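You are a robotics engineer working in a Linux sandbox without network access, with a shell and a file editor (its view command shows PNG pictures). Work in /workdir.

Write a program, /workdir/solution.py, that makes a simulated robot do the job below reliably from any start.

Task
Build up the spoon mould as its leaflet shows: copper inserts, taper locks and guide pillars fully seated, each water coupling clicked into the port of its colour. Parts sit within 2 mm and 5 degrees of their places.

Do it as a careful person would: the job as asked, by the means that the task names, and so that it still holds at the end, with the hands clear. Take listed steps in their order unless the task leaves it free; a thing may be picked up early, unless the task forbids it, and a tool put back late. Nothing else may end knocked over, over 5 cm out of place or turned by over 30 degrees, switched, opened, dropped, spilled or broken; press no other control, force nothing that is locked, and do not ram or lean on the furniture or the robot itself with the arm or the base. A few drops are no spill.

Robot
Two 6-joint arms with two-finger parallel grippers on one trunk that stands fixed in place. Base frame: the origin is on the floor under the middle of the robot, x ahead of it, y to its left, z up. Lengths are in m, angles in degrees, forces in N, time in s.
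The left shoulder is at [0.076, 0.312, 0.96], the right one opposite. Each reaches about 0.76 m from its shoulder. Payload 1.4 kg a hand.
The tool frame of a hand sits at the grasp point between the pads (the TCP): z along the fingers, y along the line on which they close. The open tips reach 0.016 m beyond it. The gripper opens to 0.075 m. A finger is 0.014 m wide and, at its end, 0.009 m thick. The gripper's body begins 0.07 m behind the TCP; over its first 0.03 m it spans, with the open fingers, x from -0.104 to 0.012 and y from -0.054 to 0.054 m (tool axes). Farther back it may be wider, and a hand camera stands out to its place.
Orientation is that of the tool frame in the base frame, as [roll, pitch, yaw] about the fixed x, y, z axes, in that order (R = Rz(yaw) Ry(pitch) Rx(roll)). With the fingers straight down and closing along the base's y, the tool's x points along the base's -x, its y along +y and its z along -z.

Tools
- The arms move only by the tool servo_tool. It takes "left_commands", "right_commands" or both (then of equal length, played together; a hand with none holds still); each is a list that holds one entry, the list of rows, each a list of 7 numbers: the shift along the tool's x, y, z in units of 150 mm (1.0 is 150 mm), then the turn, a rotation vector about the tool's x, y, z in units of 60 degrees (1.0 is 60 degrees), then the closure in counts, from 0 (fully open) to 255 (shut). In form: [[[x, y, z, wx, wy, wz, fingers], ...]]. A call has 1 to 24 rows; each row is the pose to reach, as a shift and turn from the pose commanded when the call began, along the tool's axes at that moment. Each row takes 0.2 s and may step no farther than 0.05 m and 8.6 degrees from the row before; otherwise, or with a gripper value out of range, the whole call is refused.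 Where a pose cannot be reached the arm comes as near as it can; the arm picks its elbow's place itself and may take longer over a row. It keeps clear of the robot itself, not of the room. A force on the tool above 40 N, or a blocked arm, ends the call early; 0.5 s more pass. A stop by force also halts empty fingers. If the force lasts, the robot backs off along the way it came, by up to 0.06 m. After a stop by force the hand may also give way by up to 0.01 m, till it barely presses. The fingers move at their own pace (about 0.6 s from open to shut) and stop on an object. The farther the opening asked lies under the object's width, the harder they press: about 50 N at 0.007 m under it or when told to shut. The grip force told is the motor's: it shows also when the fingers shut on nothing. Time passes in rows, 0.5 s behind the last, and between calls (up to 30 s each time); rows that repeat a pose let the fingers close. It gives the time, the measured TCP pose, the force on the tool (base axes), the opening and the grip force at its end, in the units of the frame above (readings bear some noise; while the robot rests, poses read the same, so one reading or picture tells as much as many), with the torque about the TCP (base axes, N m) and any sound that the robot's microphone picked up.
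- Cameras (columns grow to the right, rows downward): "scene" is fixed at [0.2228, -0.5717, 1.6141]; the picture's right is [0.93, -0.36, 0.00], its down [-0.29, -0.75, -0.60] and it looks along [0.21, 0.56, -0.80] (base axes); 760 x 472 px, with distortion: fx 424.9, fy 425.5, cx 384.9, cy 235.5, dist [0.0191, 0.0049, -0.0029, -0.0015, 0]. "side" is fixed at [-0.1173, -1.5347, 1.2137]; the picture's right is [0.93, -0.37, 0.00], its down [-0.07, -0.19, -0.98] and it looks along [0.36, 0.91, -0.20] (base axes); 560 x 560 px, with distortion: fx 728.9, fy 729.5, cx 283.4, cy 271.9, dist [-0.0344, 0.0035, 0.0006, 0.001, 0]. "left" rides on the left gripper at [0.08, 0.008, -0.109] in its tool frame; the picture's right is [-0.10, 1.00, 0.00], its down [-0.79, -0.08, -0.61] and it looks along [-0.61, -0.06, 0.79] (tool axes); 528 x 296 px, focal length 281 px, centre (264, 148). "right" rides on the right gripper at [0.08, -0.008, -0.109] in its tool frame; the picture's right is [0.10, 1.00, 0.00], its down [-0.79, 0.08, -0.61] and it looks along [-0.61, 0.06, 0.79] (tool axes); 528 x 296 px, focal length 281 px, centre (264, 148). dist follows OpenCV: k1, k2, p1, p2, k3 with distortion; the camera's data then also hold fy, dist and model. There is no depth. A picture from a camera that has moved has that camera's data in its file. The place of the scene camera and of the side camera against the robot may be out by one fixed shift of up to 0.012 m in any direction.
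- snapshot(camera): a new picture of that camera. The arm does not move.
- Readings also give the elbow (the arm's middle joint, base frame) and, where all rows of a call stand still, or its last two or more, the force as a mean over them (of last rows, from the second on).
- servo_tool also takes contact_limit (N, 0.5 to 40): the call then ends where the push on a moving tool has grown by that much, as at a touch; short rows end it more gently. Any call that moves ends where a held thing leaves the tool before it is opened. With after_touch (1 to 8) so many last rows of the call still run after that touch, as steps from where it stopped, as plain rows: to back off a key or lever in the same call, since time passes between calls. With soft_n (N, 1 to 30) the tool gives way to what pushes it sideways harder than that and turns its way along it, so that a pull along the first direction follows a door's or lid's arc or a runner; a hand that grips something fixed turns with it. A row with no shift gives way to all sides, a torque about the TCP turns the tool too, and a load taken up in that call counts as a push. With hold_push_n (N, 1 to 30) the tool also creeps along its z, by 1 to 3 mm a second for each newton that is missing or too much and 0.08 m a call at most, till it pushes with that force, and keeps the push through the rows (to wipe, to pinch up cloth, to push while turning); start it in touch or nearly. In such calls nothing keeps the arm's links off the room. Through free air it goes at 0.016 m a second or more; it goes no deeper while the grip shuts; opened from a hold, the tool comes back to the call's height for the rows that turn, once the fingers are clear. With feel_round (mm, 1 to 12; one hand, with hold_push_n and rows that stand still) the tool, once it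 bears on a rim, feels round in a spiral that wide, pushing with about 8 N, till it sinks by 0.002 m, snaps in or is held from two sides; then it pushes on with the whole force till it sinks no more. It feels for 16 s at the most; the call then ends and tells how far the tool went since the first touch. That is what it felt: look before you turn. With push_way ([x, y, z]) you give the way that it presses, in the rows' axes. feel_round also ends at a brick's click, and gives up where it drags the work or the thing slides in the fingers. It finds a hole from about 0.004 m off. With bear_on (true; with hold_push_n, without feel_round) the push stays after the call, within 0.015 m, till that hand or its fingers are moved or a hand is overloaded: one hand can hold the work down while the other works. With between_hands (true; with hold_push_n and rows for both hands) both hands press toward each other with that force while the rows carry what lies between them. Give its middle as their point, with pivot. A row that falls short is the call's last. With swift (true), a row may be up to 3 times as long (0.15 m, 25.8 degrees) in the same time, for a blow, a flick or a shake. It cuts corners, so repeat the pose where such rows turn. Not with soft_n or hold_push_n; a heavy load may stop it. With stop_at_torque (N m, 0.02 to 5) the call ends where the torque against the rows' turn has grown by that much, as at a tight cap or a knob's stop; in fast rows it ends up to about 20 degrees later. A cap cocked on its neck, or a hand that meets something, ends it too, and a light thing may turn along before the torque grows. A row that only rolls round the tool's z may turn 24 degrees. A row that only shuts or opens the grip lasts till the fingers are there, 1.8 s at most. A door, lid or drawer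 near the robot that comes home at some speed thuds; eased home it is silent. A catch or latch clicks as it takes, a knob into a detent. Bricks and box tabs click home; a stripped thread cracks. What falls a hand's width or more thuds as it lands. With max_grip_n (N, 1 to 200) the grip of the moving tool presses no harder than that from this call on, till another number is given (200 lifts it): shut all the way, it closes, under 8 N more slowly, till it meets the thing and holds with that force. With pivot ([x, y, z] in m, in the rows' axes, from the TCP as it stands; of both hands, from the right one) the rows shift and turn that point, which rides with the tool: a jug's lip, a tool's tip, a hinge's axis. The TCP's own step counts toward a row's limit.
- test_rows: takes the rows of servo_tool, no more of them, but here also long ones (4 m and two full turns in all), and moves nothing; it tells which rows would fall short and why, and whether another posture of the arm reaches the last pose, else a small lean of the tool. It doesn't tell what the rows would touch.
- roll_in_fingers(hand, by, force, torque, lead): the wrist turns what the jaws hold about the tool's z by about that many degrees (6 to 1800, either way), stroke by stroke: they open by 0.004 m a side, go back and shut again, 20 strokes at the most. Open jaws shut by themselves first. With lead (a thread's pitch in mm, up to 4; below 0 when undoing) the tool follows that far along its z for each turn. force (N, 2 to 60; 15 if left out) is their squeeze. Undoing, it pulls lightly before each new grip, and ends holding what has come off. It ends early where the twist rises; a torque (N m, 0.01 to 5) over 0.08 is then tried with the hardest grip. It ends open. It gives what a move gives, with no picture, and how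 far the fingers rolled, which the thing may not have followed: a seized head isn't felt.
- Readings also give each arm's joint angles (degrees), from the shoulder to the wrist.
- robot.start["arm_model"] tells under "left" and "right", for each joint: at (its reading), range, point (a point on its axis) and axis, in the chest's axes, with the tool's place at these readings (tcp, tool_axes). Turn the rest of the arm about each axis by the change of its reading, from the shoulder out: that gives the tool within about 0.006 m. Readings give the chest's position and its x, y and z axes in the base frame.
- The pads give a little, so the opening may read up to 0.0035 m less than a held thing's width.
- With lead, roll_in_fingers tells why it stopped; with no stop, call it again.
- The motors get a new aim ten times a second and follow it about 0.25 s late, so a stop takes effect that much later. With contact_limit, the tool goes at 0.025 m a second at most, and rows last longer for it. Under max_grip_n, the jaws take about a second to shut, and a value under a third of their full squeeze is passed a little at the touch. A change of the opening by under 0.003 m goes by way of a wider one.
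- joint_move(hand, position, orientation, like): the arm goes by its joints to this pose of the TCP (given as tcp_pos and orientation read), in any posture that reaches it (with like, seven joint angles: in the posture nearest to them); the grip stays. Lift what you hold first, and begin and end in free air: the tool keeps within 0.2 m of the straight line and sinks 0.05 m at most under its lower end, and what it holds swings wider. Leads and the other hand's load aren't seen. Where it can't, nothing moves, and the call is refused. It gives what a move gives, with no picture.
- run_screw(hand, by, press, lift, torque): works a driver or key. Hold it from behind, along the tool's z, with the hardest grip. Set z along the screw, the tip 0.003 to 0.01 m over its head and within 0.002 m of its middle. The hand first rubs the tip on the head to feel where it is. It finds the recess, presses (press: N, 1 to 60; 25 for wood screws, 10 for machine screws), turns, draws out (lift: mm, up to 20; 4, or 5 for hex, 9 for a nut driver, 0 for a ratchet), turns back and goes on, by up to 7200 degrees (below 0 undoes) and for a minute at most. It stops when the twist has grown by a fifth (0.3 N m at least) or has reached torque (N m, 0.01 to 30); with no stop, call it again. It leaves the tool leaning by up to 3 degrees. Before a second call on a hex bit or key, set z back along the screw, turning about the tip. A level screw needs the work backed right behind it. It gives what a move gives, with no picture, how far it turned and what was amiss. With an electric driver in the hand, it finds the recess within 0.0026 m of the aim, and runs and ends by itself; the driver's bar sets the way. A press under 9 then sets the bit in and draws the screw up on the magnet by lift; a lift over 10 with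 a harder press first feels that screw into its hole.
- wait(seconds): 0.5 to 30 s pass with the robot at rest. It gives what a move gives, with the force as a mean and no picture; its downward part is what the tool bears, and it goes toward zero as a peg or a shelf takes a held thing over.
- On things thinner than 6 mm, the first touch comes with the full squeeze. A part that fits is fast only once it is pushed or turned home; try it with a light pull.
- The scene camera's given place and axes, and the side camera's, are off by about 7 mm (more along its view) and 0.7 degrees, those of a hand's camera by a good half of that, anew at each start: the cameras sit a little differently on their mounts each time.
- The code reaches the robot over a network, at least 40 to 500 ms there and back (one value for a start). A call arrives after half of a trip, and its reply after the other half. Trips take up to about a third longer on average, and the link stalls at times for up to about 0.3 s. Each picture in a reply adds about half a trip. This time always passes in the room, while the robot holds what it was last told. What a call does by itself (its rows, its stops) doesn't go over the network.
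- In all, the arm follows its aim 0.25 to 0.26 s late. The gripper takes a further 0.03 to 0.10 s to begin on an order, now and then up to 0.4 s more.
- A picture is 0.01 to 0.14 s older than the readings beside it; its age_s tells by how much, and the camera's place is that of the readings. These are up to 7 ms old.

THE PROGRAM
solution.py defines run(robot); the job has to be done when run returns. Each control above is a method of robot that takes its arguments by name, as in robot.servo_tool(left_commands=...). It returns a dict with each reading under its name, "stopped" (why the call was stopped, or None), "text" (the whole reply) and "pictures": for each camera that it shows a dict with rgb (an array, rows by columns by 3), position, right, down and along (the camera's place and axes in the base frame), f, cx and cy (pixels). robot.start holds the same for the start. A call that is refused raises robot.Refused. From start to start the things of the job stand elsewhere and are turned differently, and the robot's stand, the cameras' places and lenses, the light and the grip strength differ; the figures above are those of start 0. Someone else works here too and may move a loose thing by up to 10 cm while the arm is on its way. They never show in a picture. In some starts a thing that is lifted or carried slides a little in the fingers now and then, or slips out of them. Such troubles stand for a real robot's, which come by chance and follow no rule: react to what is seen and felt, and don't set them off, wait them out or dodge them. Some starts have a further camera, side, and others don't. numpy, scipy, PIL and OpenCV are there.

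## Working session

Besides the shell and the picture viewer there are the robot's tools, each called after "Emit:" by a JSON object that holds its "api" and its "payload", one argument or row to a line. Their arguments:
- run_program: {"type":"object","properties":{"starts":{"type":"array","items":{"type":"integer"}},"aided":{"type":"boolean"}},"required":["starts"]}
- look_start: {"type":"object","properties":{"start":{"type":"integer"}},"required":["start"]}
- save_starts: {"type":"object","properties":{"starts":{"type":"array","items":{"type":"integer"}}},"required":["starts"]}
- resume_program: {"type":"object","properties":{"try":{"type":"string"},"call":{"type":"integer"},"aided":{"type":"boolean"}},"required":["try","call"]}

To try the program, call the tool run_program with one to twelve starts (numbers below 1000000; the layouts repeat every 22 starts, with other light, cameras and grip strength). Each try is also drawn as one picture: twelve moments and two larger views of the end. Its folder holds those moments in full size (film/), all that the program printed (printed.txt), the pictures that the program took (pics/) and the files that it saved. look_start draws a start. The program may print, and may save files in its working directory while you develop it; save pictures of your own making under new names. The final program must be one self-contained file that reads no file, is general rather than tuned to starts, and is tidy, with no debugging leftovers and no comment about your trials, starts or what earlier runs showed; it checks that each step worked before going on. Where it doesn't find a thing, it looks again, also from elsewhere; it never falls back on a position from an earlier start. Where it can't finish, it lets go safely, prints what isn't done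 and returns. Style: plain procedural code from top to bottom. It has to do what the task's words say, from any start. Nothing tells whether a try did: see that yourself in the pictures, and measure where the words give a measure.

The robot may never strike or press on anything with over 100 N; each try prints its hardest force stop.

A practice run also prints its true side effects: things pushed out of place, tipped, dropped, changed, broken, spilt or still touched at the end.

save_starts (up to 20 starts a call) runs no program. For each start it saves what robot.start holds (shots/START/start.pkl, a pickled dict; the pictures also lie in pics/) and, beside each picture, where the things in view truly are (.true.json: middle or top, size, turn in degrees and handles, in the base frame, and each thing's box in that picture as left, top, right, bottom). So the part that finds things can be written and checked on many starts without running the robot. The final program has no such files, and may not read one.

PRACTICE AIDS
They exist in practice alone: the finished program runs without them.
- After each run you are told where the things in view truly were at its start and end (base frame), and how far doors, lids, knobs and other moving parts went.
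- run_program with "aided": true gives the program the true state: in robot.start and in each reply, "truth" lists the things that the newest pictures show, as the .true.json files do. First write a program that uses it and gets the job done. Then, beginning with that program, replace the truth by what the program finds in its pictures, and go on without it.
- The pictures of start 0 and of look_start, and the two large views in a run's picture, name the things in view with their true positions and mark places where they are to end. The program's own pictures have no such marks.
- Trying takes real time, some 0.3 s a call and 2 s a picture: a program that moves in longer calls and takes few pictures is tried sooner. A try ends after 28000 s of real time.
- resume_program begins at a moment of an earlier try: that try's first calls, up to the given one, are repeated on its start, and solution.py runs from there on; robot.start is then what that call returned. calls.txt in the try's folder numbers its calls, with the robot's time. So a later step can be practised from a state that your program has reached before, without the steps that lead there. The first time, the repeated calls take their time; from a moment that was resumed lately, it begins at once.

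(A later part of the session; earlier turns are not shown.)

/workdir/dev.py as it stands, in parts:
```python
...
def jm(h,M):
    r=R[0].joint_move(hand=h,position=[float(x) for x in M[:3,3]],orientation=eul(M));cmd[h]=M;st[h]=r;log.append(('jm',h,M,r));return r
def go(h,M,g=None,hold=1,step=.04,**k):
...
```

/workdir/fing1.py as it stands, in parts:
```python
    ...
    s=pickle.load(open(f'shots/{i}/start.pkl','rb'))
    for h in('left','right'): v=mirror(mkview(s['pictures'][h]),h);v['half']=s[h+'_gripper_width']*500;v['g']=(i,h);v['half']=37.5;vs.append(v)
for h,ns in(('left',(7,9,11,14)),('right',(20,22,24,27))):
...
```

```bash
mkdir -p /workdir/src && cd /workdir/src && cat > 1_core.py <<'E'
"""Build up the spoon mould: inserts, taper locks, water couplings, guide pillars.

All planning is done in the mould's own frame: origin in the middle of the plate's top face,
x towards the leaflet, y towards the water ports, z up. Lengths are in metres unless a name
or comment says mm; joint angles are in degrees.
"""
import math
from types import SimpleNamespace as Record

import cv2
import numpy as np
from scipy.optimize import least_squares
from scipy.spatial.transform import Rotation

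MM = 0.001
PLATE_HEIGHT = 0.78
TABLE = -0.040
UP = np.array([0.0, 0.0, 1.0])

# What is known during one run: the robot, its arms, the parts and the places.
S = Record()


# ---------------------------------------------------------------- geometry

def turn(vector):
    return cv2.Rodrigues(np.asarray(vector, float))[0]


def turn_vector(R):
    return Rotation.from_matrix(R[:3, :3]).as_rotvec()


def rot_x(degrees):
    return turn([math.radians(degrees), 0, 0])


def rot_y(degrees):
    return turn([0, math.radians(degrees), 0])


def rot_z(degrees):
    return turn([0, 0, math.radians(degrees)])


def frame(R=None, p=(0, 0, 0)):
    M = np.eye(4)
    if R is not None:
        M[:3, :3] = R
    M[:3, 3] = p
    return M


def inverse(M):
    return frame(M[:3, :3].T, -M[:3, :3].T @ M[:3, 3])


def apply(M, points):
    return np.asarray(points) @ M[:3, :3].T + M[:3, 3]


def shifted(M, by):
    return frame(M[:3, :3], M[:3, 3] + by)


def twist(x):
    return frame(turn(x[:3]), x[3:6])


def untwist(M):
    return np.r_[turn_vector(M), M[:3, 3]]


def length(v):
    return np.linalg.norm(v, axis=-1)


def bearing(v):
    return math.degrees(math.atan2(v[1], v[0]))


def wrap(degrees):
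    return (degrees + 180) % 360 - 180


def lean(M):
    """Angle between a thing's own z axis and the vertical."""
    return math.degrees(math.acos(np.clip(M[2, 2], -1, 1)))


def hand_axes(heading, tilt):
    """Fingers closing level, leaning from straight down towards the heading by tilt."""
    return rot_z(heading) @ rot_y(-tilt) @ np.diag([-1.0, 1.0, -1.0])


# ---------------------------------------------------------------- arm model

UPPER_ARM, FOREARM, FOREARM_BEND = 0.264, math.hypot(0.245, 0.06), math.atan2(0.06, 0.245)
WRIST_TO_TCP = np.array([0.044, 0.0, 0.1663])
JOINT_LOW = np.array([-140, -80, 30, -82, 10, -112])
JOINT_HIGH = np.array([165, 110, 165, 82, 170, 112])
CAMERA_MOUNT = frame(Rotation.from_matrix([[-0.0977, -0.7871, -0.6091], [0.9952, -0.0773, -0.0598],
                                           [0.0, -0.6120, 0.7909]]).as_matrix(), [0.0803, 0.0077, -0.1089])


def links(side, q):
    """Elbow, wrist and tool pose in the base frame for six joint angles."""
    R = rot_z(-side * q[0])
    shoulder = np.array([0.06, 0.3 * side, 0.96]) + R @ [0.02, 0, 0]
    R = R @ rot_y(q[1])
    elbow = shoulder + R @ [0, 0, UPPER_ARM]
    R = R @ rot_y(q[2] - 90)
    wrist = elbow + R @ [0.245, 0, 0.06]
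    R = R @ rot_y(q[3])
    flange = wrist + R @ [0.074, 0, 0]
    R = R @ rot_z(side * (q[4] - 90)) @ rot_x(-side * q[5]) @ rot_y(90)
    return elbow, wrist, frame(R, flange + R @ WRIST_TO_TCP)


def forward(side, q):
    return links(side, q)[2]


def backward(side, M):
    """Joint angles for a tool pose in the base frame, or None if it is out of reach."""
    w = M[:3, 3] - M[:3, :3] @ WRIST_TO_TCP - [0.06, 0.3 * side, 0.96]
    swing = bearing(w)
    R = rot_z(-swing) @ M[:3, :3]
    pitch = math.atan2(-R[2, 2], R[0, 2])
    yaw = math.degrees(math.asin(np.clip(R[1, 2], -1, 1)))
    out = math.hypot(w[0], w[1]) - 0.02 - 0.074 * math.cos(pitch)
    rise = w[2] + 0.074 * math.sin(pitch)
    cosine = (out ** 2 + rise ** 2 - UPPER_ARM ** 2 - FOREARM ** 2) / (2 * UPPER_ARM * FOREARM)
    if abs(cosine) > 1:
        return None
    bend = math.acos(cosine)
    q2 = math.atan2(out, rise) - math.atan2(FOREARM * math.sin(bend), UPPER_ARM + FOREARM * cosine)
    q3 = bend + FOREARM_BEND
    R = (rot_y(math.degrees(pitch)) @ rot_z(yaw)).T @ R
    return np.array([-side * swing, math.degrees(q2), math.degrees(q3), math.degrees(pitch - q2 - q3) + 90,
                     90 + side * yaw, -side * math.degrees(math.atan2(R[1, 0], -R[2, 0]))])


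def tool_pose(arm, q=None):
    """Where the tool truly is, in the mould's frame, at the given or the last read joint angles."""
    return arm.fix @ S.base @ forward(arm.side, (arm.q if q is None else q) + arm.offset)


def joints_for(arm, M):
    """Joint readings that put the tool truly at M, or None."""
    q = backward(arm.side, inverse(arm.fix @ S.base) @ M)
    if q is None:
        return None
    q = q - arm.offset
    return q if (q > JOINT_LOW).all() and (q < JOINT_HIGH).all() else None


def point_rates(arm, q, point):
    """How a point of the tool moves per degree of each joint (3 by 6)."""
    here = apply(tool_pose(arm, q), point)
    return np.array([apply(tool_pose(arm, q + 0.01 * step), point) - here for step in np.eye(6)]).T / 0.01


def shoulder_of(arm):
    return apply(S.base, [0.06, 0.3 * arm.side, 0.96])


def new_arm(name, side):
    mirror = np.diag([1.0, side, 1.0, 1.0])
    mount = mirror @ CAMERA_MOUNT @ np.diag([side, 1.0, 1.0, 1.0])
    return Record(name=name, side=side, mount=mount, seen_mount=mount, offset=np.zeros(6), fix=np.eye(4),
                  q=None, aim=None, closure=0, width=0.075, reply=None, held=None,
                  drag={1: np.array([0.35, 1.6, 1.1, 1.0, 1.1, 1.0]), -1: np.array([0.35, 1.9, 1.1, 1.0, 1.1, 1.0])})


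E
cat > 2_move.py <<'E'
# ---------------------------------------------------------------- moving an arm

# The joints are springs with dry friction: an aim has to lie beyond the wanted angle by the
# joint's drag, and by the give under whatever load the hand bears.
STIFFNESS = np.array([80.0, 80.0, 80.0, 10.0, 10.0, 10.0])


def read(reply):
    for arm in S.arms:
        R = Rotation.from_euler('xyz', reply[arm.name + '_orientation'], degrees=True).as_matrix()
        q = backward(arm.side, frame(R, reply[arm.name + '_tcp_pos']))
        arm.q = np.delete(reply[arm.name + '_joint angles'], 2) if q is None else q
        arm.width = reply[arm.name + '_gripper_width']
    return reply


def joint_move(arm, M):
    """Go to a pose of the base frame by the robot's own joint move, which also resets the aim."""
    angles = Rotation.from_matrix(M[:3, :3]).as_euler('xyz', degrees=True)
    arm.reply = read(S.robot.joint_move(hand=arm.name, position=M[:3, 3].tolist(), orientation=angles.tolist()))
    arm.aim = backward(arm.side, M)


def drive(arm, aims, **options):
    """Play a list of joint aims, a row each or more where the step is long. False if stopped."""
    steps, last = [], arm.aim
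    for aim in aims:
        for count in range(1, 200):
            part = [last + (aim - last) * i / count for i in range(count + 1)]
            poses = [forward(arm.side, q) for q in part]
            moves = np.array([untwist(inverse(a) @ b) for a, b in zip(poses, poses[1:])])
            if length(moves[:, 3:]).max() < 0.048 and length(moves[:, :3]).max() < math.radians(8.3):
                break
        steps += part[1:]
        last = aim
    for first in range(0, len(steps), 20):
        batch = steps[first:first + 20]
        back = inverse(forward(arm.side, arm.aim))
        moves = [untwist(back @ forward(arm.side, q)) for q in batch]
        rows = [(m[3:] / 0.15).tolist() + (m[:3] / math.radians(60)).tolist() + [arm.closure] for m in moves]
        arm.reply = read(S.robot.servo_tool(**{arm.name + '_commands': [rows]}, **options))
        arm.aim = batch[-1]
        if arm.reply['stopped']:
            return False
    return True


def give(arm, q, push=0.0, point=(0, 0, 0)):
    """Extra joint aim that carries the held part and pushes a point of the tool down by push newtons."""
    torque = -push * point_rates(arm, q, point)[2] if push else np.zeros(6)
    if arm.held is not None:
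        torque = torque + arm.held.shape.weight * point_rates(arm, q, arm.held.in_hand[:3, 3])[2]
    return np.degrees(np.degrees(torque) / STIFFNESS)


def drag(arm, way):
    return np.where(way > 0, arm.drag[1], arm.drag[-1]) * way


def follow(arm, path, **options):
    """Move through joint angles, leading each joint by its drag, and learn the drag from where it ends."""
    aims, last, way, run = [], arm.q, np.zeros(6), np.zeros(6)
    for q in path:
        step = q - last
        moves = np.abs(step) > 0.12
        run = np.where(moves & (np.sign(step) != way), 0, run) + np.abs(step) * moves
        way = np.where(moves, np.sign(step), way)
        last = np.where(moves, q, last)
        aims.append(last + drag(arm, way) + give(arm, q))
    arrived = drive(arm, aims + aims[-1:], **options)
    short = (last - arm.q) * way
    S.log.append(('follow', arm.name, last, aims[-1], arm.q, way, run, arm.held and arm.held.shape.weight)) #DEV
    for sign in (1, -1):
        learn = arrived & (way == sign) & (run > 1.0) & (np.abs(short) < 1.5)
        arm.drag[sign] = np.clip(arm.drag[sign] + 0.3 * short * learn, 0.1, 3.0)
    return arrived


def joint_line(start, end, step=7.0):
    count = max(1, math.ceil(np.abs(end - start).max() / step))
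    return [start + (end - start) * i / count for i in range(1, count + 1)]


E
cat > 3_see.py <<'E'
# ---------------------------------------------------------------- pictures and edge fitting

# Corners of one finger in the tool's frame with the grip shut (mm), and the edges that show against the room.
FINGER = np.array([[7, 0, 16], [7, 2.6, 16], [-7, 0, 16], [7, 7.3, -10.6], [7, 22.5, -47], [-42, 1.4, -27.3],
                   [7, 24, -72], [7, 2, -72], [-78, 2, -72]], float)
FINGER_EDGES = [(1, 3, 10, -1), (3, 4, 12, -1), (0, 2, 4, 1), (2, 5, 14, 1), (0, 1, 1, -1)]


def make_view(picture):
    rgb = picture['rgb']
    focal = np.array([picture['f'], picture.get('fy', picture['f'])])
    centre = np.array([picture['cx'], picture['cy']]) - 0.5
    if picture.get('dist') is not None:
        K = np.array([[focal[0], 0, centre[0]], [0, focal[1], centre[1]], [0, 0, 1]])
        rgb = cv2.undistort(rgb, K, np.array(picture['dist'], float))
    axes = Rotation.from_matrix(np.array([picture['right'], picture['down'], picture['along']]).T).as_matrix()
    free = np.zeros(rgb.shape[:2], np.uint8)
    free[3:-3, 3:-3] = 1
    image = cv2.GaussianBlur(np.sqrt(rgb.astype(np.float32) * 255), (0, 0), 0.6)
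    return Record(rgb=rgb, image=image, ridges=edge_field(image, 0.8, 1.3), free=free, focal=focal, centre=centre,
                  pose=frame(axes, picture['position']))


def edge_field(image, before, after):
    """Edge direction (as a doubled angle) weighted by a saturating edge strength."""
    smooth = cv2.GaussianBlur(image, (0, 0), before)
    gx, gy = cv2.Sobel(smooth, -1, 1, 0) / 8, cv2.Sobel(smooth, -1, 0, 1) / 8
    a, b = (gx * gx - gy * gy).sum(2), 2 * (gx * gy).sum(2)
    return cv2.GaussianBlur(np.dstack([a, b]) / (np.hypot(a, b) + 25)[..., None], (0, 0), after)


def project(view, points):
    local = apply(inverse(view.pose), points)
    return local[..., :2] / np.maximum(local[..., 2:], 0.005) * view.focal + view.centre


def sample(image, pixels):
    """Values of an image at pixel places of any shape; zero outside."""
    flat = pixels.reshape(-1, 2).astype(np.float32)
    padded = np.pad(flat, ((0, -len(flat) % 1024), (0, 0))).reshape(-1, 1024, 2)
    values = cv2.remap(image, padded, None, cv2.INTER_LINEAR)
    return values.reshape(-1, *image.shape[2:])[:len(flat)].reshape(*pixels.shape[:-1], *image.shape[2:])


def cover(view, points, margin=4):
    """Take the picture of a convex body out of what a view may use."""
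    hull = cv2.convexHull(np.clip(project(view, points), -4000, 4000).round().astype(np.int32))
    cv2.fillConvexPoly(view.free, hull, 0)
    cv2.polylines(view.free, [hull], True, 0, 2 * margin)


def corners(low, high):
    return np.array([[x, y, z] for x in (low[0], high[0]) for y in (low[1], high[1]) for z in (low[2], high[2])], float)


def cover_fingers(view, margin):
    half = view.width / MM / 2
    bar = corners((-10, half - 36, -100), (9, half + 24, -64)) * [1, view.arm.side, 1]
    finger = FINGER + [0, half, 0]
    for body in (finger[[0, 1, 2, 3, 5]], finger[[0, 3, 4, 5, 6, 7, 8]]):
        for mirror in (1, -1):
            cover(view, apply(view.pose @ inverse(view.arm.mount), body * [1, mirror, 1] * MM), margin)
    for body in (bar, corners((-30, -50, -95), (8, 50, -73))):
        cover(view, apply(view.pose @ inverse(view.arm.mount), body * MM), margin)


def hand_view(arm, margin=4):
    view = make_view(S.robot.snapshot(camera=arm.name)['pictures'][arm.name])
    view.arm, view.q, view.width, view.pose = arm, arm.q, arm.width, tool_pose(arm) @ arm.mount
    if margin:
        cover_fingers(view, margin)
    S.views.append(view) #DEV
    return view


def line(a, b, count, sign=0):
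    """Edge points as rows of place (mm), direction and sign: 1 if it is brighter on the right of the way."""
    a, b = np.array(a, float), np.array(b, float)
    along = 0.06 + 0.88 * (np.arange(count) + 0.5) / count
    return np.c_[a + (b - a) * along[:, None], np.tile((b - a) / length(b - a), (count, 1)), np.full(count, sign)]


def loop(points, z, spacing, sign=0):
    pairs = zip(points, np.roll(points, -1, 0))
    return np.vstack([line([*a, z], [*b, z], max(2, round(math.dist(a, b) / spacing)), sign) for a, b in pairs])


def oblong(low, high, z, spacing, sign=0):
    return loop(np.array([low[:2], (high[0], low[1]), high[:2], (low[0], high[1])]), z, spacing, sign)


def ring(centre, radius, count, sign=0):
    a = np.arange(count) * 2 * math.pi / count
    spokes = np.c_[np.cos(a), np.sin(a), 0 * a]
    return np.c_[centre + radius * spokes, np.cross(UP, spokes), np.full(count, sign)]


def hidden_by(boxes, points, eye):
    """Which points lie behind any of these boxes, seen from the eye."""
    way = eye - points + 1e-9
    hidden = np.zeros(points.shape[:-1], bool)
    for low, high in boxes:
        a, b = (np.array(low) - points) / way, (np.array(high) - points) / way
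        hidden |= np.maximum(np.minimum(a, b).max(-1), 0) < np.maximum(a, b).min(-1)
    return hidden


def edge_pixels(view, outline, pose):
    """A thing's edge points in space and in the picture, with their normals there and their signs."""
    edges = outline(apply(inverse(pose), view.pose[:3, 3]) / MM)
    points = apply(pose, edges[:, :3] * MM)
    pixels = project(view, points)
    way = project(view, points + 1e-4 * edges[:, 3:6] @ pose[:3, :3].T) - pixels
    way /= length(way)[:, None] + 1e-12
    return points, pixels, np.c_[-way[:, 1], way[:, 0]], edges[:, 6]


def match_edges(view, pixels, normals, signs, reach):
    """Distance along each normal to the likeliest edge within reach, and how far to trust it."""
    steps = np.arange(-reach - 1, reach + 1.01, 0.5)
    rays = pixels[:, None] + normals[:, None] * steps[:, None]
    across = (normals[:, ::-1] * [1, -1])[:, None]
    profile = sum(sample(view.image, rays + across * k) for k in (-1, 0, 1)) / 3
    change = profile[:, 2:] - profile[:, :-2]
    size, steps = length(change), steps[2:-2]
    peak = (size[:, 1:-1] >= size[:, 2:]) & (size[:, 1:-1] > size[:, :-2])
    peak &= (change.sum(2)[:, 1:-1] * signs[:, None] >= 0) & (sample(view.free, rays[:, 2:-2]) > 0)
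    merit = peak * np.sqrt(size[:, 1:-1]) * np.exp(-0.5 * (steps / reach) ** 2)
    best, each = merit.argmax(1), np.arange(len(pixels))
    before, top, after = size[each, best], size[each, best + 1], size[each, best + 2]
    distance = steps[best] + 0.25 * np.clip((before - after) / np.minimum(before - 2 * top + after, -1e-6), -1, 1)
    return distance, (merit.max(1) > 0) * np.clip((top - 2) / 6, 0, 1)


def fit(views, outline, pose, axes, spread, reaches=(5, 4, 3, 2, 2)):
    """Move a thing till its edges lie on those in the views.

    It turns about and shifts along `axes`; spread says how far it is expected to (3 angles, 3 lengths).
    """
    prior = np.diag(1 / np.r_[np.radians(spread[:3]), spread[3:]] ** 2)
    start, total = inverse(axes) @ pose, np.zeros(6)
    for reach in reaches:
        rates, gaps, trust = [], [], []
        for view in views:
            points, pixels, normals, signs = edge_pixels(view, outline, pose)
            gap, weight = match_edges(view, pixels, normals, signs, reach)
            local = apply(inverse(view.pose), points)
            depth = np.maximum(local[:, 2:], 0.005)
            slope = normals * view.focal / depth
            slope = np.c_[slope, -(slope * local[:, :2] / depth).sum(1)] @ view.pose[:3, :3].T @ axes[:3, :3]
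            shown = sample(view.free, pixels) > 0
            rates.append(np.c_[np.cross(apply(inverse(axes), points) - total[3:], slope), slope][shown])
            gaps.append(gap[shown])
            trust.append(weight[shown])
        rates, gaps, trust, step = np.vstack(rates), np.concatenate(gaps), np.concatenate(trust), np.zeros(6)
        for _ in range(6):
            weight = trust / (1 + ((gaps - rates @ step) / (reach / 2.5)) ** 2) ** 2 / 0.6 ** 2
            information = rates.T @ (rates * weight[:, None])
            step = np.linalg.solve(information + prior, rates.T @ (weight * gaps) - prior @ total)
        total = total + step
        pose = axes @ twist(total) @ start
    share = (trust * (np.abs(gaps) < 1.0)).sum() / max(len(gaps), 1)
    return Record(pose=pose, share=share, count=len(gaps), information=information, moved=total)


def edge_scores(view, outline, pose, moves):
    """For each of many rigid moves of a thing: the summed edge support, and the number of points in view."""
    points, _, normals, _ = edge_pixels(view, outline, pose)
    pixels = project(view, points @ moves[:, :3, :3].transpose(0, 2, 1) + moves[:, None, :3, 3])
    doubled = np.c_[normals[:, 0] ** 2 - normals[:, 1] ** 2, 2 * normals[:, 0] * normals[:, 1]]
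    shown = sample(view.free, pixels)
    return ((sample(view.ridges, pixels) * doubled).sum(2) * shown).sum(1), shown.sum(1)


def move_grid(axes, *ranges):
    """Rigid moves on a grid of three turns (degrees) about and three shifts along these axes."""
    grid = np.stack(np.meshgrid(*ranges, indexing='ij'), -1).reshape(-1, 6)
    moves = np.tile(np.eye(4), (len(grid), 1, 1))
    moves[:, :3, :3] = Rotation.from_rotvec(grid[:, :3], degrees=True).as_matrix()
    moves[:, :3, 3] = grid[:, 3:]
    return axes @ moves @ inverse(axes)


def span(limit, step):
    return np.arange(-round(limit / step), round(limit / step) + 1) * step


def search(views, outline, pose, moves, axes, spread, tries=4):
    """Fit from the best supported of the moves; return the fit that explains most edges."""
    score = sum(edge_scores(view, outline, pose, moves)[0] for view in views)
    probe = np.vstack([edge_pixels(views[0], outline, pose)[0][::9]])
    pixels = project(views[0], probe @ moves[:, :3, :3].transpose(0, 2, 1) + moves[:, None, :3, 3])
    fits = []
    for _ in range(tries):
        best = score.argmax()
        fits.append(fit(views, outline, moves[best] @ pose, moves[best] @ axes, spread, (6, 4, 3, 2, 2)))
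        score[np.median(length(pixels - pixels[best]), axis=1) < 4] = -1e9
    return max(fits, key=lambda found: found.share * found.count)


E
cat > 4_mould.py <<'E'
# ---------------------------------------------------------------- the mould and the calibration

# Solid blocks of the mould and the two racks beside it: low and high corner, mm.
PLATE = ((-90, -122, -40), (90, 122, 0))
RUNNER = ((-48.2, -12.9, 0), (48.2, 12.9, 10.9))
MANIFOLD = ((-44.4, 127.6, -40), (44.4, 168, -5.9))
BED = ((-90, -146, -40), (90, 171, -26.2))
RACKS = [((-96, -226, -40), (96, -184, -12)), ((-4, 198, -40), (88, 244, -16))]


def new_places():
    """Where the parts go, in the order of the leaflet; mouth is the middle of the opening (mm)."""
    rows = [('insert', (x, y, 0)) for x in (31, -31) for y in (47, -47)]
    rows += [('lock', (72, 0, 0)), ('lock', (-72, 0, 0)), ('red', (24, 147.8, -5.9)), ('blue', (-24, 147.8, -5.9))]
    rows += [('pillar', (66, 102, 0)), ('pillar', (66, -102, 0)), ('pillar', (-66, 102, 0)), ('thick', (-66, -102, 0))]
    return [Record(kind=kind, mouth=np.array(mouth, float), part=None) for kind, mouth in rows]


def rim(edges, chamfer, eye):
    """The dark edge of a chamfered opening: the chamfer's foot where its face shows, else its top."""
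    inward = np.cross(UP, edges[:, 3:6])
    shows = ((eye - edges[:, :3]) * (inward + UP)).sum(1) > 0
    edges[:, :3] -= chamfer * np.where(shows[:, None], UP, inward)
    return edges


def mould_outline(eye):
    edges = [oblong(*PLATE, 0, 9), oblong(*RUNNER, RUNNER[1][2], 8), oblong(*MANIFOLD, MANIFOLD[1][2], 8, -1),
             line((-90, -120, -26.2), (-90, 120, -26.2), 20), line((-85, -146, -26.2), (85, -146, -26.2), 14),
             line((-85, 171, -26.2), (-55, 171, -26.2), 5)]
    blocks = [RUNNER, MANIFOLD, (PLATE[0], (90, 122, -3))]
    for place in S.places:
        x, y, _ = place.mouth
        if place.kind == 'insert':
            low, high = (x - 19.2, y - 31.2, 0), (x + 19.2, y + 31.2, 11)
            sides = oblong(low, high, 11 if place.part else 0, 6.5, -1 if place.part else 1)
            sides = sides[(sides[:, :2] - [x, y]) @ [-1, 1] * np.sign(y) < 40]
            edges.append(sides * [1, 1, 1, 1, 1, 1, 0] if place.part else rim(sides, 1.5, eye))
            blocks += [(low, high)] * bool(place.part)
        elif place.kind in ('red', 'blue'):
            edges.append(ring(place.mouth, 15.1, 18, 1))
        elif not place.part:
            edges.append(rim(ring(place.mouth, 7.9 if place.kind == 'pillar' else 9.9, 16, 1), 1.3, eye))
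        if place.part and place.kind != 'insert':
            blocks.append((place.mouth - [12, 12, 1], place.mouth + [12, 12, 52 if place.kind in ('pillar', 'thick') else 30]))
    edges = np.vstack(edges)
    return edges[~hidden_by([(np.add(low, 0.3), np.add(high, -0.3)) for low, high in blocks], edges[:, :3], eye)]


def find_mould(view):
    """The mould's pose in the base frame from a fixed camera's picture, or None."""
    cell, half = 0.0025, 76
    x, y = np.meshgrid(np.arange(0.0, 1.1, cell), np.arange(-0.7, 0.7, cell))
    above = sample(view.image, project(view, np.dstack([x, y, np.full_like(x, PLATE_HEIGHT)])))
    field = edge_field(above, 0.3, 0.7)
    edges = mould_outline(np.array([0, 0, 1000.0]))
    edges = edges[np.abs(edges[:, 2] + 2) < 5]
    found = []
    for yaw in range(-180, 180, 3):
        cells = np.round(edges[:, :3] @ rot_z(yaw).T * MM / cell).astype(int) + half
        way = edges[:, 3:6] @ rot_z(yaw).T
        pattern = np.zeros((2 * half + 1, 2 * half + 1, 2), np.float32)
        pattern[cells[:, 1], cells[:, 0]] = np.c_[way[:, 1] ** 2 - way[:, 0] ** 2, -2 * way[:, 0] * way[:, 1]]
        _, score, _, (i, j) = cv2.minMaxLoc(cv2.matchTemplate(field, pattern, cv2.TM_CCORR))
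        pose = frame(rot_z(yaw), [x[0, i + half], y[j + half, 0], PLATE_HEIGHT])
        found.append((score / len(edges) + 0.3 * np.clip(port_contrast(view, pose), -0.3, 0.3), pose))
    pose = max(found, key=lambda pair: pair[0])[1]
    best = fit([view], mould_outline, pose, pose, [0.7, 0.7, 3, 0.01, 0.01, 0.005], (3, 2, 2, 1.5))
    S.log.append(('mould', best.share, port_contrast(view, best.pose))) #DEV
    return best.pose if best.share > 0.45 and port_contrast(view, best.pose) > 0.1 else None


def port_contrast(view, pose):
    """How much redder the red port's ring is than the blue one's."""
    colours = [sample(view.image, project(view, apply(pose, ring(place.mouth, 11, 16)[:, :3] * MM))).mean(0)
               for place in S.places if place.kind in ('red', 'blue')]
    red, blue = [(c[0] - c[2]) / (c.mean() + 1) for c in colours]
    return red - blue


def finger_outline(eye):
    return np.vstack([line((FINGER[a] + [0, 37.5, 0]) * [1, m, 1], (FINGER[b] + [0, 37.5, 0]) * [1, m, 1], count, sign * m)
                      for m in (1, -1) for a, b, count, sign in FINGER_EDGES])


def measure_mount(arm, views):
    """Where the camera sits on the hand, from pictures of the open fingers. False if they are not found."""
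    bare = [Record(**{**vars(view), 'pose': arm.mount, 'free': np.ones_like(view.free)}) for view in views]
    axes = frame(arm.mount[:3, :3])
    moves = move_grid(axes, 0, 0, 0, span(0.010, MM), span(0.010, MM), span(0.018, 3 * MM))
    found = search(bare, finger_outline, np.eye(4), moves, axes, [0.3, 0.3, 0.3, 0.005, 0.005, 0.008], 2)
    S.log.append(('mount', arm.name, found.share)) #DEV
    if found.share > 0.6:
        arm.mount = arm.seen_mount = inverse(found.pose) @ arm.mount
    return found.share > 0.6


def sight_mould(view, lost=False):
    """Correct a hand view's pose by the mould in it, and keep that for the calibration. False if not seen."""
    camera = view.pose
    if lost:
        moves = move_grid(camera, span(8, 0.5), span(8, 0.5), span(6, 3), 0, 0, 0)
        found = search([view], mould_outline, np.eye(4), moves, camera, [3, 3, 3, 0.02, 0.02, 0.02], 6)
    else:
        found = fit([view], mould_outline, np.eye(4), camera, [0.6, 0.6, 0.6, 0.003, 0.003, 0.003], (6, 4, 3, 2, 2))
    good = found.share > 0.55 and found.count > 70
    S.log.append(('sight', view.arm.name, lost, found.share, found.count, untwist(inverse(camera) @ found.pose @ camera))) #DEV
    if good:
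        view.pose = inverse(found.pose) @ camera
        floor = np.diag(np.r_[np.radians([0.15] * 3), [0.0007] * 3] ** 2)
        scatter = np.linalg.inv(found.information + np.eye(6)) + floor
        S.sights.append(Record(arm=view.arm, q=view.q, pose=view.pose, weight=np.linalg.inv(np.linalg.cholesky(scatter))))
    return good


def calibrate():
    """Fit the robot's stand, the joint offsets and the camera mounts to all sightings of the mould."""
    def take(x):
        S.base = twist(x[:6]) @ S.first_base
        for arm, own in zip(S.arms, x[6:].reshape(2, 12)):
            arm.offset, arm.mount = own[:6], twist(own[6:]) @ arm.seen_mount

    spread = np.r_[np.radians([0.02, 0.02, 1.5]), 0.012, 0.012, 0.002,
                   np.tile(np.r_[[2.5] * 6, np.radians([0.3] * 3), [0.0004] * 3], 2)]

    def misfit(scaled):
        take(scaled * spread)
        errors = []
        for sight in S.sights:
            camera = S.base @ forward(sight.arm.side, sight.q + sight.arm.offset) @ sight.arm.mount
            gap = inverse(sight.pose) @ camera
            error = sight.weight @ np.r_[cv2.Rodrigues(gap[:3, :3])[0].ravel(), gap[:3, 3]]
            errors.append(error / (1 + (error @ error) / 30) ** 0.25)
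        return np.concatenate(errors + [scaled])

    S.calibration = least_squares(misfit, S.calibration, method='lm', max_nfev=250, xtol=1e-4, ftol=1e-4).x
    take(S.calibration * spread)


E
cat > 9_test.py <<'E'
def setup(robot):
    S.robot=robot;S.log=[];S.views=[];S.sights=[];S.places=new_places();S.parts=[];S.calibration=np.zeros(30)
    S.arms=[new_arm('left',1),new_arm('right',-1)]
    read(robot.start)
E
cd .. && cat src/[1-4]*.py src/9_test.py > core.py && cat > t1.py <<'E'
from core import *
import pickle,time,os
for i in sorted(map(int,os.listdir('shots'))):
    s=pickle.load(open(f'shots/{i}/start.pkl','rb'));setup(Record(start=s));t=time.time()
    M=find_mould(make_view(s['pictures']['scene']));t=time.time()-t
    for a in S.arms: measure_mount(a,[make_view(s['pictures'][a.name])])
    print(i,round(t,1),None if M is None else (M[:3,3].round(3),np.degrees(turn_vector(M)).round(1)),[np.round(l[-2:] if l[0]=='mould' else l[-1],2) for l in S.log])
E
python t1.py
```

```text
0 7.8 (array([0.579, 0.041, 0.782]), array([-0.3, -0.2, -0.5])) [array([0.94, 0.69], dtype=float32), np.float32(0.96), np.float32(1.0)]
1 7.1 (array([ 0.541, -0.017,  0.802]), array([-0.4, -0.1, -0.3])) [array([0.99, 0.97], dtype=float32), np.float32(0.94), np.float32(0.91)]
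2 6.5 (array([0.539, 0.01 , 0.795]), array([ 0.9, -0.6, -0.6])) [array([0.98, 1.19], dtype=float32), np.float32(0.89), np.float32(0.99)]
3 6.9 (array([ 0.567, -0.003,  0.782]), array([ 0.2,  0.1, -0.5])) [array([0.96, 1.14], dtype=float32), np.float32(0.93), np.float32(0.95)]
4 6.9 (array([0.582, 0.054, 0.786]), array([ 0.4, -0.2, -0.3])) [array([0.97, 0.96], dtype=float32), np.float32(0.97), np.float32(1.0)]
5 8.0 (array([0.542, 0.097, 0.777]), array([ 0.4, -0.7,  0.3])) [array([0.95, 1.1 ], dtype=float32), np.float32(0.8), np.float32(0.99)]
6 7.6 (array([ 0.581, -0.019,  0.791]), array([-0.2, -0.4,  0.1])) [array([0.98, 0.93], dtype=float32), np.float32(0.91), np.float32(0.99)]
7 7.0 (array([0.526, 0.003, 0.787]), array([ 0.4,  0. , -0.1])) [array([0.93, 0.67], dtype=float32), np.float32(0.93), np.float32(0.95)]
8 8.1 (array([0.59 , 0.052, 0.792]), array([ 0.1, -0.4,  0.4])) [array([0.99, 1.23], dtype=float32), np.float32(0.91), np.float32(0.96)]
9 7.9 (array([ 0.516, -0.009,  0.791]), array([-0.1,  0.4, -0.1])) [array([0.98, 0.94], dtype=float32), np.float32(0.83), np.float32(0.89)]
10 8.2 (array([0.563, 0.059, 0.793]), array([0.4, 0.2, 0.5])) [array([0.98, 0.93], dtype=float32), np.float32(0.9), np.float32(1.0)]
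11 7.8 (array([0.525, 0.   , 0.794]), array([-0. , -0.1,  0.1])) [array([0.97, 0.88], dtype=float32), np.float32(0.86), np.float32(0.97)]
12 9.6 (array([0.525, 0.056, 0.794]), array([-0. ,  0.4,  0. ])) [array([0.91, 0.73], dtype=float32), np.float32(0.96), np.float32(0.9)]
13 8.4 (array([0.542, 0.046, 0.791]), array([-0.3, -0.7,  0.7])) [array([0.98, 1.07], dtype=float32), np.float32(0.86), np.float32(0.91)]
14 8.4 (array([ 0.628, -0.01 ,  0.788]), array([-0.3, -0.1, -0.8])) [array([0.97, 0.86], dtype=float32), np.float32(0.9), np.float32(1.0)]
15 8.8 (array([ 0.444, -0.17 ,  0.78 ]), array([ -0.1,  -0.3, -45.3])) [array([0.99, 1.3 ], dtype=float32), np.float32(0.88), np.float32(0.85)]
16 8.1 (array([0.528, 0.088, 0.781]), array([-0.8, -0.4, -0.1])) [array([0.97, 0.8 ], dtype=float32), np.float32(0.77), np.float32(0.9)]
17 10.3 (array([ 0.533, -0.006,  0.778]), array([0.1, 0.1, 0.3])) [array([0.91, 1.15], dtype=float32), np.float32(0.94), np.float32(0.95)]
18 8.7 (array([0.576, 0.054, 0.789]), array([-0.1,  0.2, -0.5])) [array([0.95, 0.61], dtype=float32), np.float32(0.91), np.float32(0.98)]
19 7.5 (array([0.516, 0.046, 0.793]), array([ 0.1,  0.2, -0. ])) [array([0.98, 0.97], dtype=float32), np.float32(0.93), np.float32(0.95)]
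20 7.8 (array([0.522, 0.092, 0.782]), array([ 0. ,  0.2, -0.6])) [array([0.93, 1.2 ], dtype=float32), np.float32(0.89), np.float32(0.98)]
21 7.8 (array([ 0.578, -0.   ,  0.797]), array([ 0.4, -0.6,  0.3])) [array([0.98, 0.8 ], dtype=float32), np.float32(0.96), np.float32(1.0)]
22 7.0 (array([0.583, 0.058, 0.785]), array([ 0.6, -0.5,  0.4])) [array([0.99, 0.86], dtype=float32), np.float32(0.93), np.float32(1.0)]
23 6.7 (array([0.519, 0.005, 0.781]), array([0. , 0.1, 0.1])) [array([0.97, 0.79], dtype=float32), np.float32(0.95), np.float32(0.93)]
29 6.5 (array([ 0.514, -0.018,  0.787]), array([-0.4,  0.4,  0.1])) [array([0.98, 0.91], dtype=float32), np.float32(0.96), np.float32(0.89)]
35 6.5 (array([0.516, 0.045, 0.782]), array([0.1, 0.2, 0.6])) [array([0.95, 0.49], dtype=float32), np.float32(0.92), np.float32(0.87)]
44 6.3 (array([0.558, 0.065, 0.793]), array([0.1, 0.7, 0.6])) [array([0.99, 1.2 ], dtype=float32), np.float32(0.98), np.float32(0.92)]
51 6.5 (array([ 0.521, -0.007,  0.783]), array([-0.3,  0.2, -0.3])) [array([0.96, 0.75], dtype=float32), np.float32(0.88), np.float32(0.94)]
57 6.3 (array([0.526, 0.05 , 0.793]), array([ 0.1, -0.3, -0.4])) [array([1.  , 0.92], dtype=float32), np.float32(0.91), np.float32(0.86)]
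```

```bash
cd /workdir/src && python - <<'E'
s=open('4_mould.py').read()
a=s.index("    cell, half = 0.0025, 76");b=s.index("    pose = max(found")
s=s[:a]+'''    cell, half = 0.003, 54
    x, y = np.meshgrid(np.arange(0.1, 1.0, cell), np.arange(-0.6, 0.6, cell))
    above = sample(view.image, project(view, np.dstack([x, y, np.full_like(x, PLATE_HEIGHT)])))
    field = edge_field(above, 0.3, 0.6)
    edges = mould_outline(np.array([0, 0, 1000.0]))
    edges = edges[np.abs(edges[:, 2]) < 3]
    found = []
    for yaw in range(-90, 90, 3):
        cells = np.round(edges[:, :3] @ rot_z(yaw).T * MM / cell).astype(int) + half
        way = edges[:, 3:6] @ rot_z(yaw).T
        pattern = np.zeros((2 * half + 1, 2 * half + 1, 2), np.float32)
        pattern[cells[:, 1], cells[:, 0]] = np.c_[way[:, 1] ** 2 - way[:, 0] ** 2, -2 * way[:, 0] * way[:, 1]]
        _, score, _, (i, j) = cv2.minMaxLoc(cv2.matchTemplate(field, pattern, cv2.TM_CCORR))
        for flip in (0, 180):
            pose = frame(rot_z(yaw + flip), [x[0, i + half], y[j + half, 0], PLATE_HEIGHT])
            found.append((score / len(edges) + 0.3 * np.clip(port_contrast(view, pose), -0.3, 0.3), pose))
'''+s[b:]
open('4_mould.py','w').write(s)
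E
cat > 6_room.py <<'E'
# ---------------------------------------------------------------- keeping clear

def filled(low, high, spacing):
    """Points all over the faces of a box."""
    axes = [np.linspace(a, b, max(2, math.ceil((b - a) / spacing) + 1)) for a, b in zip(low, high)]
    points = np.stack(np.meshgrid(*axes), -1).reshape(-1, 3)
    return points[((points == low) | (points == high)).any(1)]


def finger_points():
    """Points on the wedge of one finger (mm)."""
    points = []
    for z in (16, 11, 5, -2, -10, -20, -30, -42, -55, -70):
        far, thick = max(-7 - 1.1 * (16 - z), -100), np.interp(z, [-47, -11, 16], [23, 9, 6])
        points += [(x, y, z) for x in np.linspace(7, far, 3 + (16 - z) // 14) for y in (0, thick)]
    return np.array(points)


FINGER_POINTS = finger_points()
BODY_POINTS = np.vstack([filled((-104, -56, -100), (12, 56, -70), 15), filled((-80, -36, -200), (-8, 36, -100), 24),
                         filled((12, -10, -135), (75, 10, -110), 16), filled((68, -25, -142), (110, 25, -100), 14)])


def hand_points(width):
    finger = FINGER_POINTS + [0, width / MM / 2, 0]
    return np.vstack([finger, finger * [1, -1, 1], BODY_POINTS]) * MM


def block(pose, low, high, round_=False):
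    """An obstacle: a box in a frame of its own (mm), or the upright cylinder inside that box."""
    middle = apply(pose, np.add(low, high) / 2 * MM)
    return Record(inward=inverse(frame(pose[:3, :3], middle)), middle=middle, half=np.subtract(high, low) / 2 * MM, round=round_)


def obstacles(without=None):
    things = [block(np.eye(4), *box) for box in [PLATE, RUNNER, MANIFOLD, BED, NEIGHBOUR] + RACKS]
    things.append(block(S.leaflet, *LEAFLET))
    for part in S.parts:
        if part is not without and part.pose is not None:
            things += [block(part.pose, *box, part.kind != 'insert') for box in part.shape.boxes]
    return things


def clearance(points, things, enough=0.03):
    """Smallest distance from the points to the table or a thing, up to what is enough."""
    least = min(enough, points[:, 2].min() - TABLE)
    low, high = points.min(0), points.max(0)
    for thing in things:
        if length(np.clip(thing.middle, low, high) - thing.middle) < length(thing.half) + least:
            local = np.abs(apply(thing.inward, points))
            if thing.round:
                out = np.c_[length(local[:, :2]) - thing.half[0], local[:, 2] - thing.half[2]]
            else:
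                out = local - thing.half
            least = min(least, (length(np.maximum(out, 0)) + np.minimum(out.max(1), 0)).min())
    return least


def carried_points(arm):
    points = hand_points(arm.width)
    return points if arm.held is None else np.vstack([points, apply(arm.held.in_hand, arm.held.shape.points)])


def reach_near(arm, M):
    """Joint angles for a pose, with the hand leaning farther out if that is what it takes; or None."""
    for extra in (0, 2, 4, 7, 10, 14, 19, 25, -5, -10, -20):
        q = joints_for(arm, M @ frame(rot_y(-extra)))
        if q is not None:
            return q
    return None


def upright_path(arm, M, rise):
    """Joint angles on the way straight up from a pose, or None."""
    heights = np.linspace(0, rise, 1 + math.ceil(rise / 0.025))[1:]
    path = [reach_near(arm, shifted(M, UP * height)) for height in heights]
    return None if any(q is None for q in path) else path


def route(arm, goal):
    """Up, across and down to the goal's joint angles, no higher than the things on the way demand."""
    here, there, points, things = tool_pose(arm), tool_pose(arm, goal), carried_points(arm), obstacles(arm.held)
    ends = [clearance(apply(M, points), things) for M in (here, there)]
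    best, best_room = joint_line(arm.q, goal), -1.0
    for height in np.arange(min(here[2, 3], there[2, 3]), 0.26, 0.02):
        up, down = (upright_path(arm, M, max(0.0, height - M[2, 3])) for M in (here, there))
        if up is None or down is None:
            continue
        start, end = ([arm.q] + up)[-1], ([goal] + down)[-1]
        room = min(clearance(apply(tool_pose(arm, q), points), things) for q in [start] + joint_line(start, end, 2.5))
        if room > best_room:
            best, best_room = up + joint_line(start, end) + ([goal] + down)[-2::-1], room
        if room > 0.022 or (room > 0.8 * min(ends) > 0.004 and np.abs(end - start).max() < 6):
            break
    return best


def travel(arm, goal):
    path = route(arm, goal)
    arm.fix = np.eye(4)
    return follow(arm, path)


def rest_pose(arm):
    return frame(hand_axes(0, 0), [0.25, 0.42 * arm.side, 1.0])


def park(arm):
    goal = backward(arm.side, rest_pose(arm))
    if np.abs(arm.q - goal).max() > 6:
        travel(arm, goal)


def viewpoint(arm, target, distance, steepness, swing=0.0, heading=None):
    """Joint angles from which the hand's camera sees the target just below the fingers, or None.

    It looks down by about `steepness`, along `heading` or else turned by `swing` from straight out.
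    """
    heading = bearing(target - shoulder_of(arm)) + swing if heading is None else heading
    ray = np.array([0, -0.22, 1]) / math.hypot(0.22, 1)
    points, things = carried_points(arm), obstacles(arm.held)
    changes = [(abs(a) / 20 + abs(b) / 10 + abs(c - 1) / 0.2, a, b, c) for a in span(60, 15) for b in span(30, 5)
               for c in (0.85, 1, 1.15, 1.3, 1.5, 1.8)]
    for _, a, b, c in sorted(changes):
        R = hand_axes(heading + a, 65 - steepness - b) @ arm.mount[:3, :3]
        M = frame(R, target - R @ ray * distance * c) @ inverse(arm.mount)
        q = joints_for(arm, M)
        if q is not None and steepness + b > 10 and clearance(apply(M, points), things, 0.05) > S.caution:
            return q
    return None


E
cat > 9_test.py <<'E'
NEIGHBOUR=((0,-700,-40),(130,-335,30));LEAFLET=((0,-190,0),(150,190,260))
def setup(robot):
    S.robot=robot;S.log=[];S.views=[];S.sights=[];S.places=new_places();S.parts=[];S.calibration=np.zeros(30)
    S.arms=[new_arm('left',1),new_arm('right',-1)];S.leaflet=frame(p=(.12,-.015,TABLE));S.caution=.045
    read(robot.start)
# target x, y (mm), distance, steepness, swing
SURVEY={'left':[(-20,30,.40,55,0),(-130,160,.34,72,-25),(70,190,.32,58,5),(-130,-60,.36,62,0),(70,0,.33,50,-10),(0,60,.24,30,25),(-20,100,.26,38,-45)],
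 'right':[(-20,-40,.40,55,0),(-130,-220,.34,72,25),(70,-240,.32,58,-5),(-130,0,.36,62,0),(70,-80,.33,50,10),(0,-60,.24,30,-25),(-20,-150,.26,38,45)]}
def survey():
    for arm in S.arms: joint_move(arm,rest_pose(arm))
    scene=make_view(S.robot.snapshot(camera='scene')['pictures']['scene']);M=find_mould(scene)
    scene.pose=inverse(M)@scene.pose;scene.arm=None;S.views.append(scene)
    S.base=S.first_base=inverse(frame(rot_z(bearing(M[:3,0])),[*M[:2,3],PLATE_HEIGHT]))
    for arm in S.arms:
        for i,(x,y,d,st,sw) in enumerate(SURVEY[arm.name]):
            q=viewpoint(arm,np.array([x*MM,y*MM,TABLE/2]),d,st,sw)
            if q is None: print('noview',arm.name,i);continue
            travel(arm,q);v=hand_view(arm,margin=4 if i else 0)
            if i==0:
                measure_mount(arm,[v]);v.pose=tool_pose(arm)@arm.mount;cover_fingers(v,4)
            if sight_mould(v,lost=i<2) or sight_mould(v,lost=True): calibrate()
        park(arm)
def dump():
    import pickle
    vs=[Record(**{k:x for k,x in vars(v).items() if k not in('image','ridges')}) for v in S.views]
    pickle.dump({**{k:x for k,x in vars(S).items() if k!='robot'},'views':vs},open('S.pkl','wb'))
def run(robot):
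    import time;t=time.time()
    setup(robot)
    try: survey()
    finally: dump()
    print(round(time.time()-t),[round(float(l[3]),2) for l in S.log if l[0]=='sight'],[a.offset.round(1) for a in S.arms])
E
cd .. && cat > mk.sh <<'E'
#!/bin/bash
cd /workdir; cat src/[1-9]_*.py > solution.py; cp solution.py core.py; python -c "import core"
E
chmod +x mk.sh; ./mk.sh
```

```text
(no output)
```

Emit:
{"api": "run_program", "payload": {
  "starts": [0,15]
}}

```text
start 0: the program ran to its end; ended at 70 s after 33 calls; force stops 0; side effects: none; picture: runs/009_start0/film.png
truly, at the start (base frame, m): cavity insert middle [0.721, 0.311, 0.752], turned 8.0 degrees; cavity insert middle [0.422, 0.098, 0.752], turned 101.0 degrees; cavity insert middle [0.421, -0.011, 0.752], turned 151.0 degrees; cavity insert middle [0.51, -0.257, 0.752], turned 62.0 degrees; guide pillar middle [0.379, -0.101, 0.778], turned -5.0 degrees; guide pillar middle [0.416, -0.16, 0.778], turned -19.0 degrees; guide pillar middle [0.45, -0.098, 0.778], turned -113.0 degrees; thick guide pillar middle [0.633, -0.253, 0.778], turned 47.0 degrees; taper lock middle [0.506, 0.264, 0.757], turned 145.0 degrees; taper lock middle [0.424, 0.268, 0.757], turned 79.0 degrees; blue water coupling middle [0.476, 0.203, 0.763], turned -105.0 degrees; red water coupling middle [0.657, 0.236, 0.763], turned -169.0 degrees; blue hose plug middle [0.396, -0.388, 0.747], turned 180.0 degrees; yellow hose plug middle [0.436, -0.388, 0.747], turned 180.0 degrees; blue hose plug middle [0.476, -0.388, 0.747], turned 180.0 degrees; yellow hose plug middle [0.516, -0.388, 0.747], turned 180.0 degrees
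truly, at the end (base frame, m): cavity insert middle [0.721, 0.311, 0.752], turned 8.0 degrees; cavity insert middle [0.422, 0.098, 0.752], turned 101.0 degrees; cavity insert middle [0.421, -0.011, 0.752], turned 151.0 degrees; cavity insert middle [0.51, -0.257, 0.752], turned 62.0 degrees; guide pillar middle [0.379, -0.101, 0.778], turned -5.0 degrees; guide pillar middle [0.416, -0.16, 0.778], turned -19.0 degrees; guide pillar middle [0.45, -0.098, 0.778], turned -113.0 degrees; thick guide pillar middle [0.633, -0.253, 0.778], turned 47.0 degrees; taper lock middle [0.506, 0.264, 0.757], turned 145.0 degrees; taper lock middle [0.424, 0.268, 0.757], turned 79.0 degrees; blue water coupling middle [0.476, 0.203, 0.763], turned -105.0 degrees; red water coupling middle [0.657, 0.236, 0.763], turned -169.0 degrees; blue hose plug middle [0.396, -0.388, 0.747], turned 180.0 degrees; yellow hose plug middle [0.436, -0.388, 0.747], turned 180.0 degrees; blue hose plug middle [0.476, -0.388, 0.747], turned 180.0 degrees; yellow hose plug middle [0.516, -0.388, 0.747], turned 180.0 degrees
76 [0.95, 0.99, 0.41, 1.0, 0.99, 1.0, 0.96, 0.96, 0.97, 0.99, 0.99, 0.97, 0.93, 0.95, 0.91] [array([-1.1, -0.9,  1.7,  2.6, -2.2,  3.6]), array([ 0.6, -0.7,  1.3,  1.9,  0.8, -1.6])]

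start 15: the program ran to its end; ended at 79 s after 33 calls; force stops 0; side effects: none; picture: runs/009_start15/film.png
truly, at the start (base frame, m): cavity insert middle [0.379, 0.028, 0.752], turned -152.0 degrees; cavity insert middle [0.489, 0.119, 0.752], turned -23.0 degrees; cavity insert middle [0.282, -0.105, 0.752], turned -31.0 degrees; cavity insert middle [0.322, -0.032, 0.752], turned 134.0 degrees; guide pillar middle [0.491, -0.282, 0.778], turned 53.0 degrees; guide pillar middle [0.424, -0.352, 0.778], turned 77.0 degrees; guide pillar middle [0.452, -0.002, 0.778], turned -70.0 degrees; thick guide pillar middle [0.403, -0.484, 0.778], turned -2.0 degrees; taper lock middle [0.57, 0.032, 0.757], turned 78.0 degrees; taper lock middle [0.74, -0.072, 0.757], turned -119.0 degrees; blue water coupling middle [0.647, -0.078, 0.763], turned 101.0 degrees; red water coupling middle [0.535, 0.073, 0.763], turned 57.0 degrees; mould leaflet middle [0.622, -0.335, 0.873], turned -135.0 degrees; yellow hose plug middle [0.034, -0.371, 0.747], turned 135.0 degrees; blue hose plug middle [0.063, -0.399, 0.747], turned 135.0 degrees; yellow hose plug middle [0.091, -0.427, 0.747], turned 135.0 degrees
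truly, at the end (base frame, m): cavity insert middle [0.379, 0.028, 0.752], turned -152.0 degrees; cavity insert middle [0.489, 0.119, 0.752], turned -23.0 degrees; cavity insert middle [0.282, -0.105, 0.752], turned -31.0 degrees; cavity insert middle [0.322, -0.032, 0.752], turned 134.0 degrees; guide pillar middle [0.491, -0.282, 0.778], turned 53.0 degrees; guide pillar middle [0.424, -0.352, 0.778], turned 77.0 degrees; guide pillar middle [0.452, -0.002, 0.778], turned -70.0 degrees; thick guide pillar middle [0.403, -0.484, 0.778], turned -2.0 degrees; taper lock middle [0.57, 0.032, 0.757], turned 78.0 degrees; taper lock middle [0.74, -0.072, 0.757], turned -119.0 degrees; blue water coupling middle [0.647, -0.078, 0.763], turned 101.0 degrees; red water coupling middle [0.535, 0.073, 0.763], turned 57.0 degrees; yellow hose plug middle [0.091, -0.427, 0.747], turned 135.0 degrees; blue hose plug middle [0.063, -0.399, 0.747], turned 135.0 degrees; yellow hose plug middle [0.034, -0.371, 0.747], turned 135.0 degrees; mould leaflet middle [0.622, -0.335, 0.873], turned -135.0 degrees
78 [0.98, 0.97, 0.98, 0.98, 0.94, 0.93, 0.92, 0.92, 0.94, 0.95, 0.94, 0.98, 0.93, 0.9] [array([-3.6,  0.3,  0.7,  2.9, -0.7, -0.3]), array([ 3.1, -0.6,  0.3, -5. ,  0.1, -0.6])]
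```

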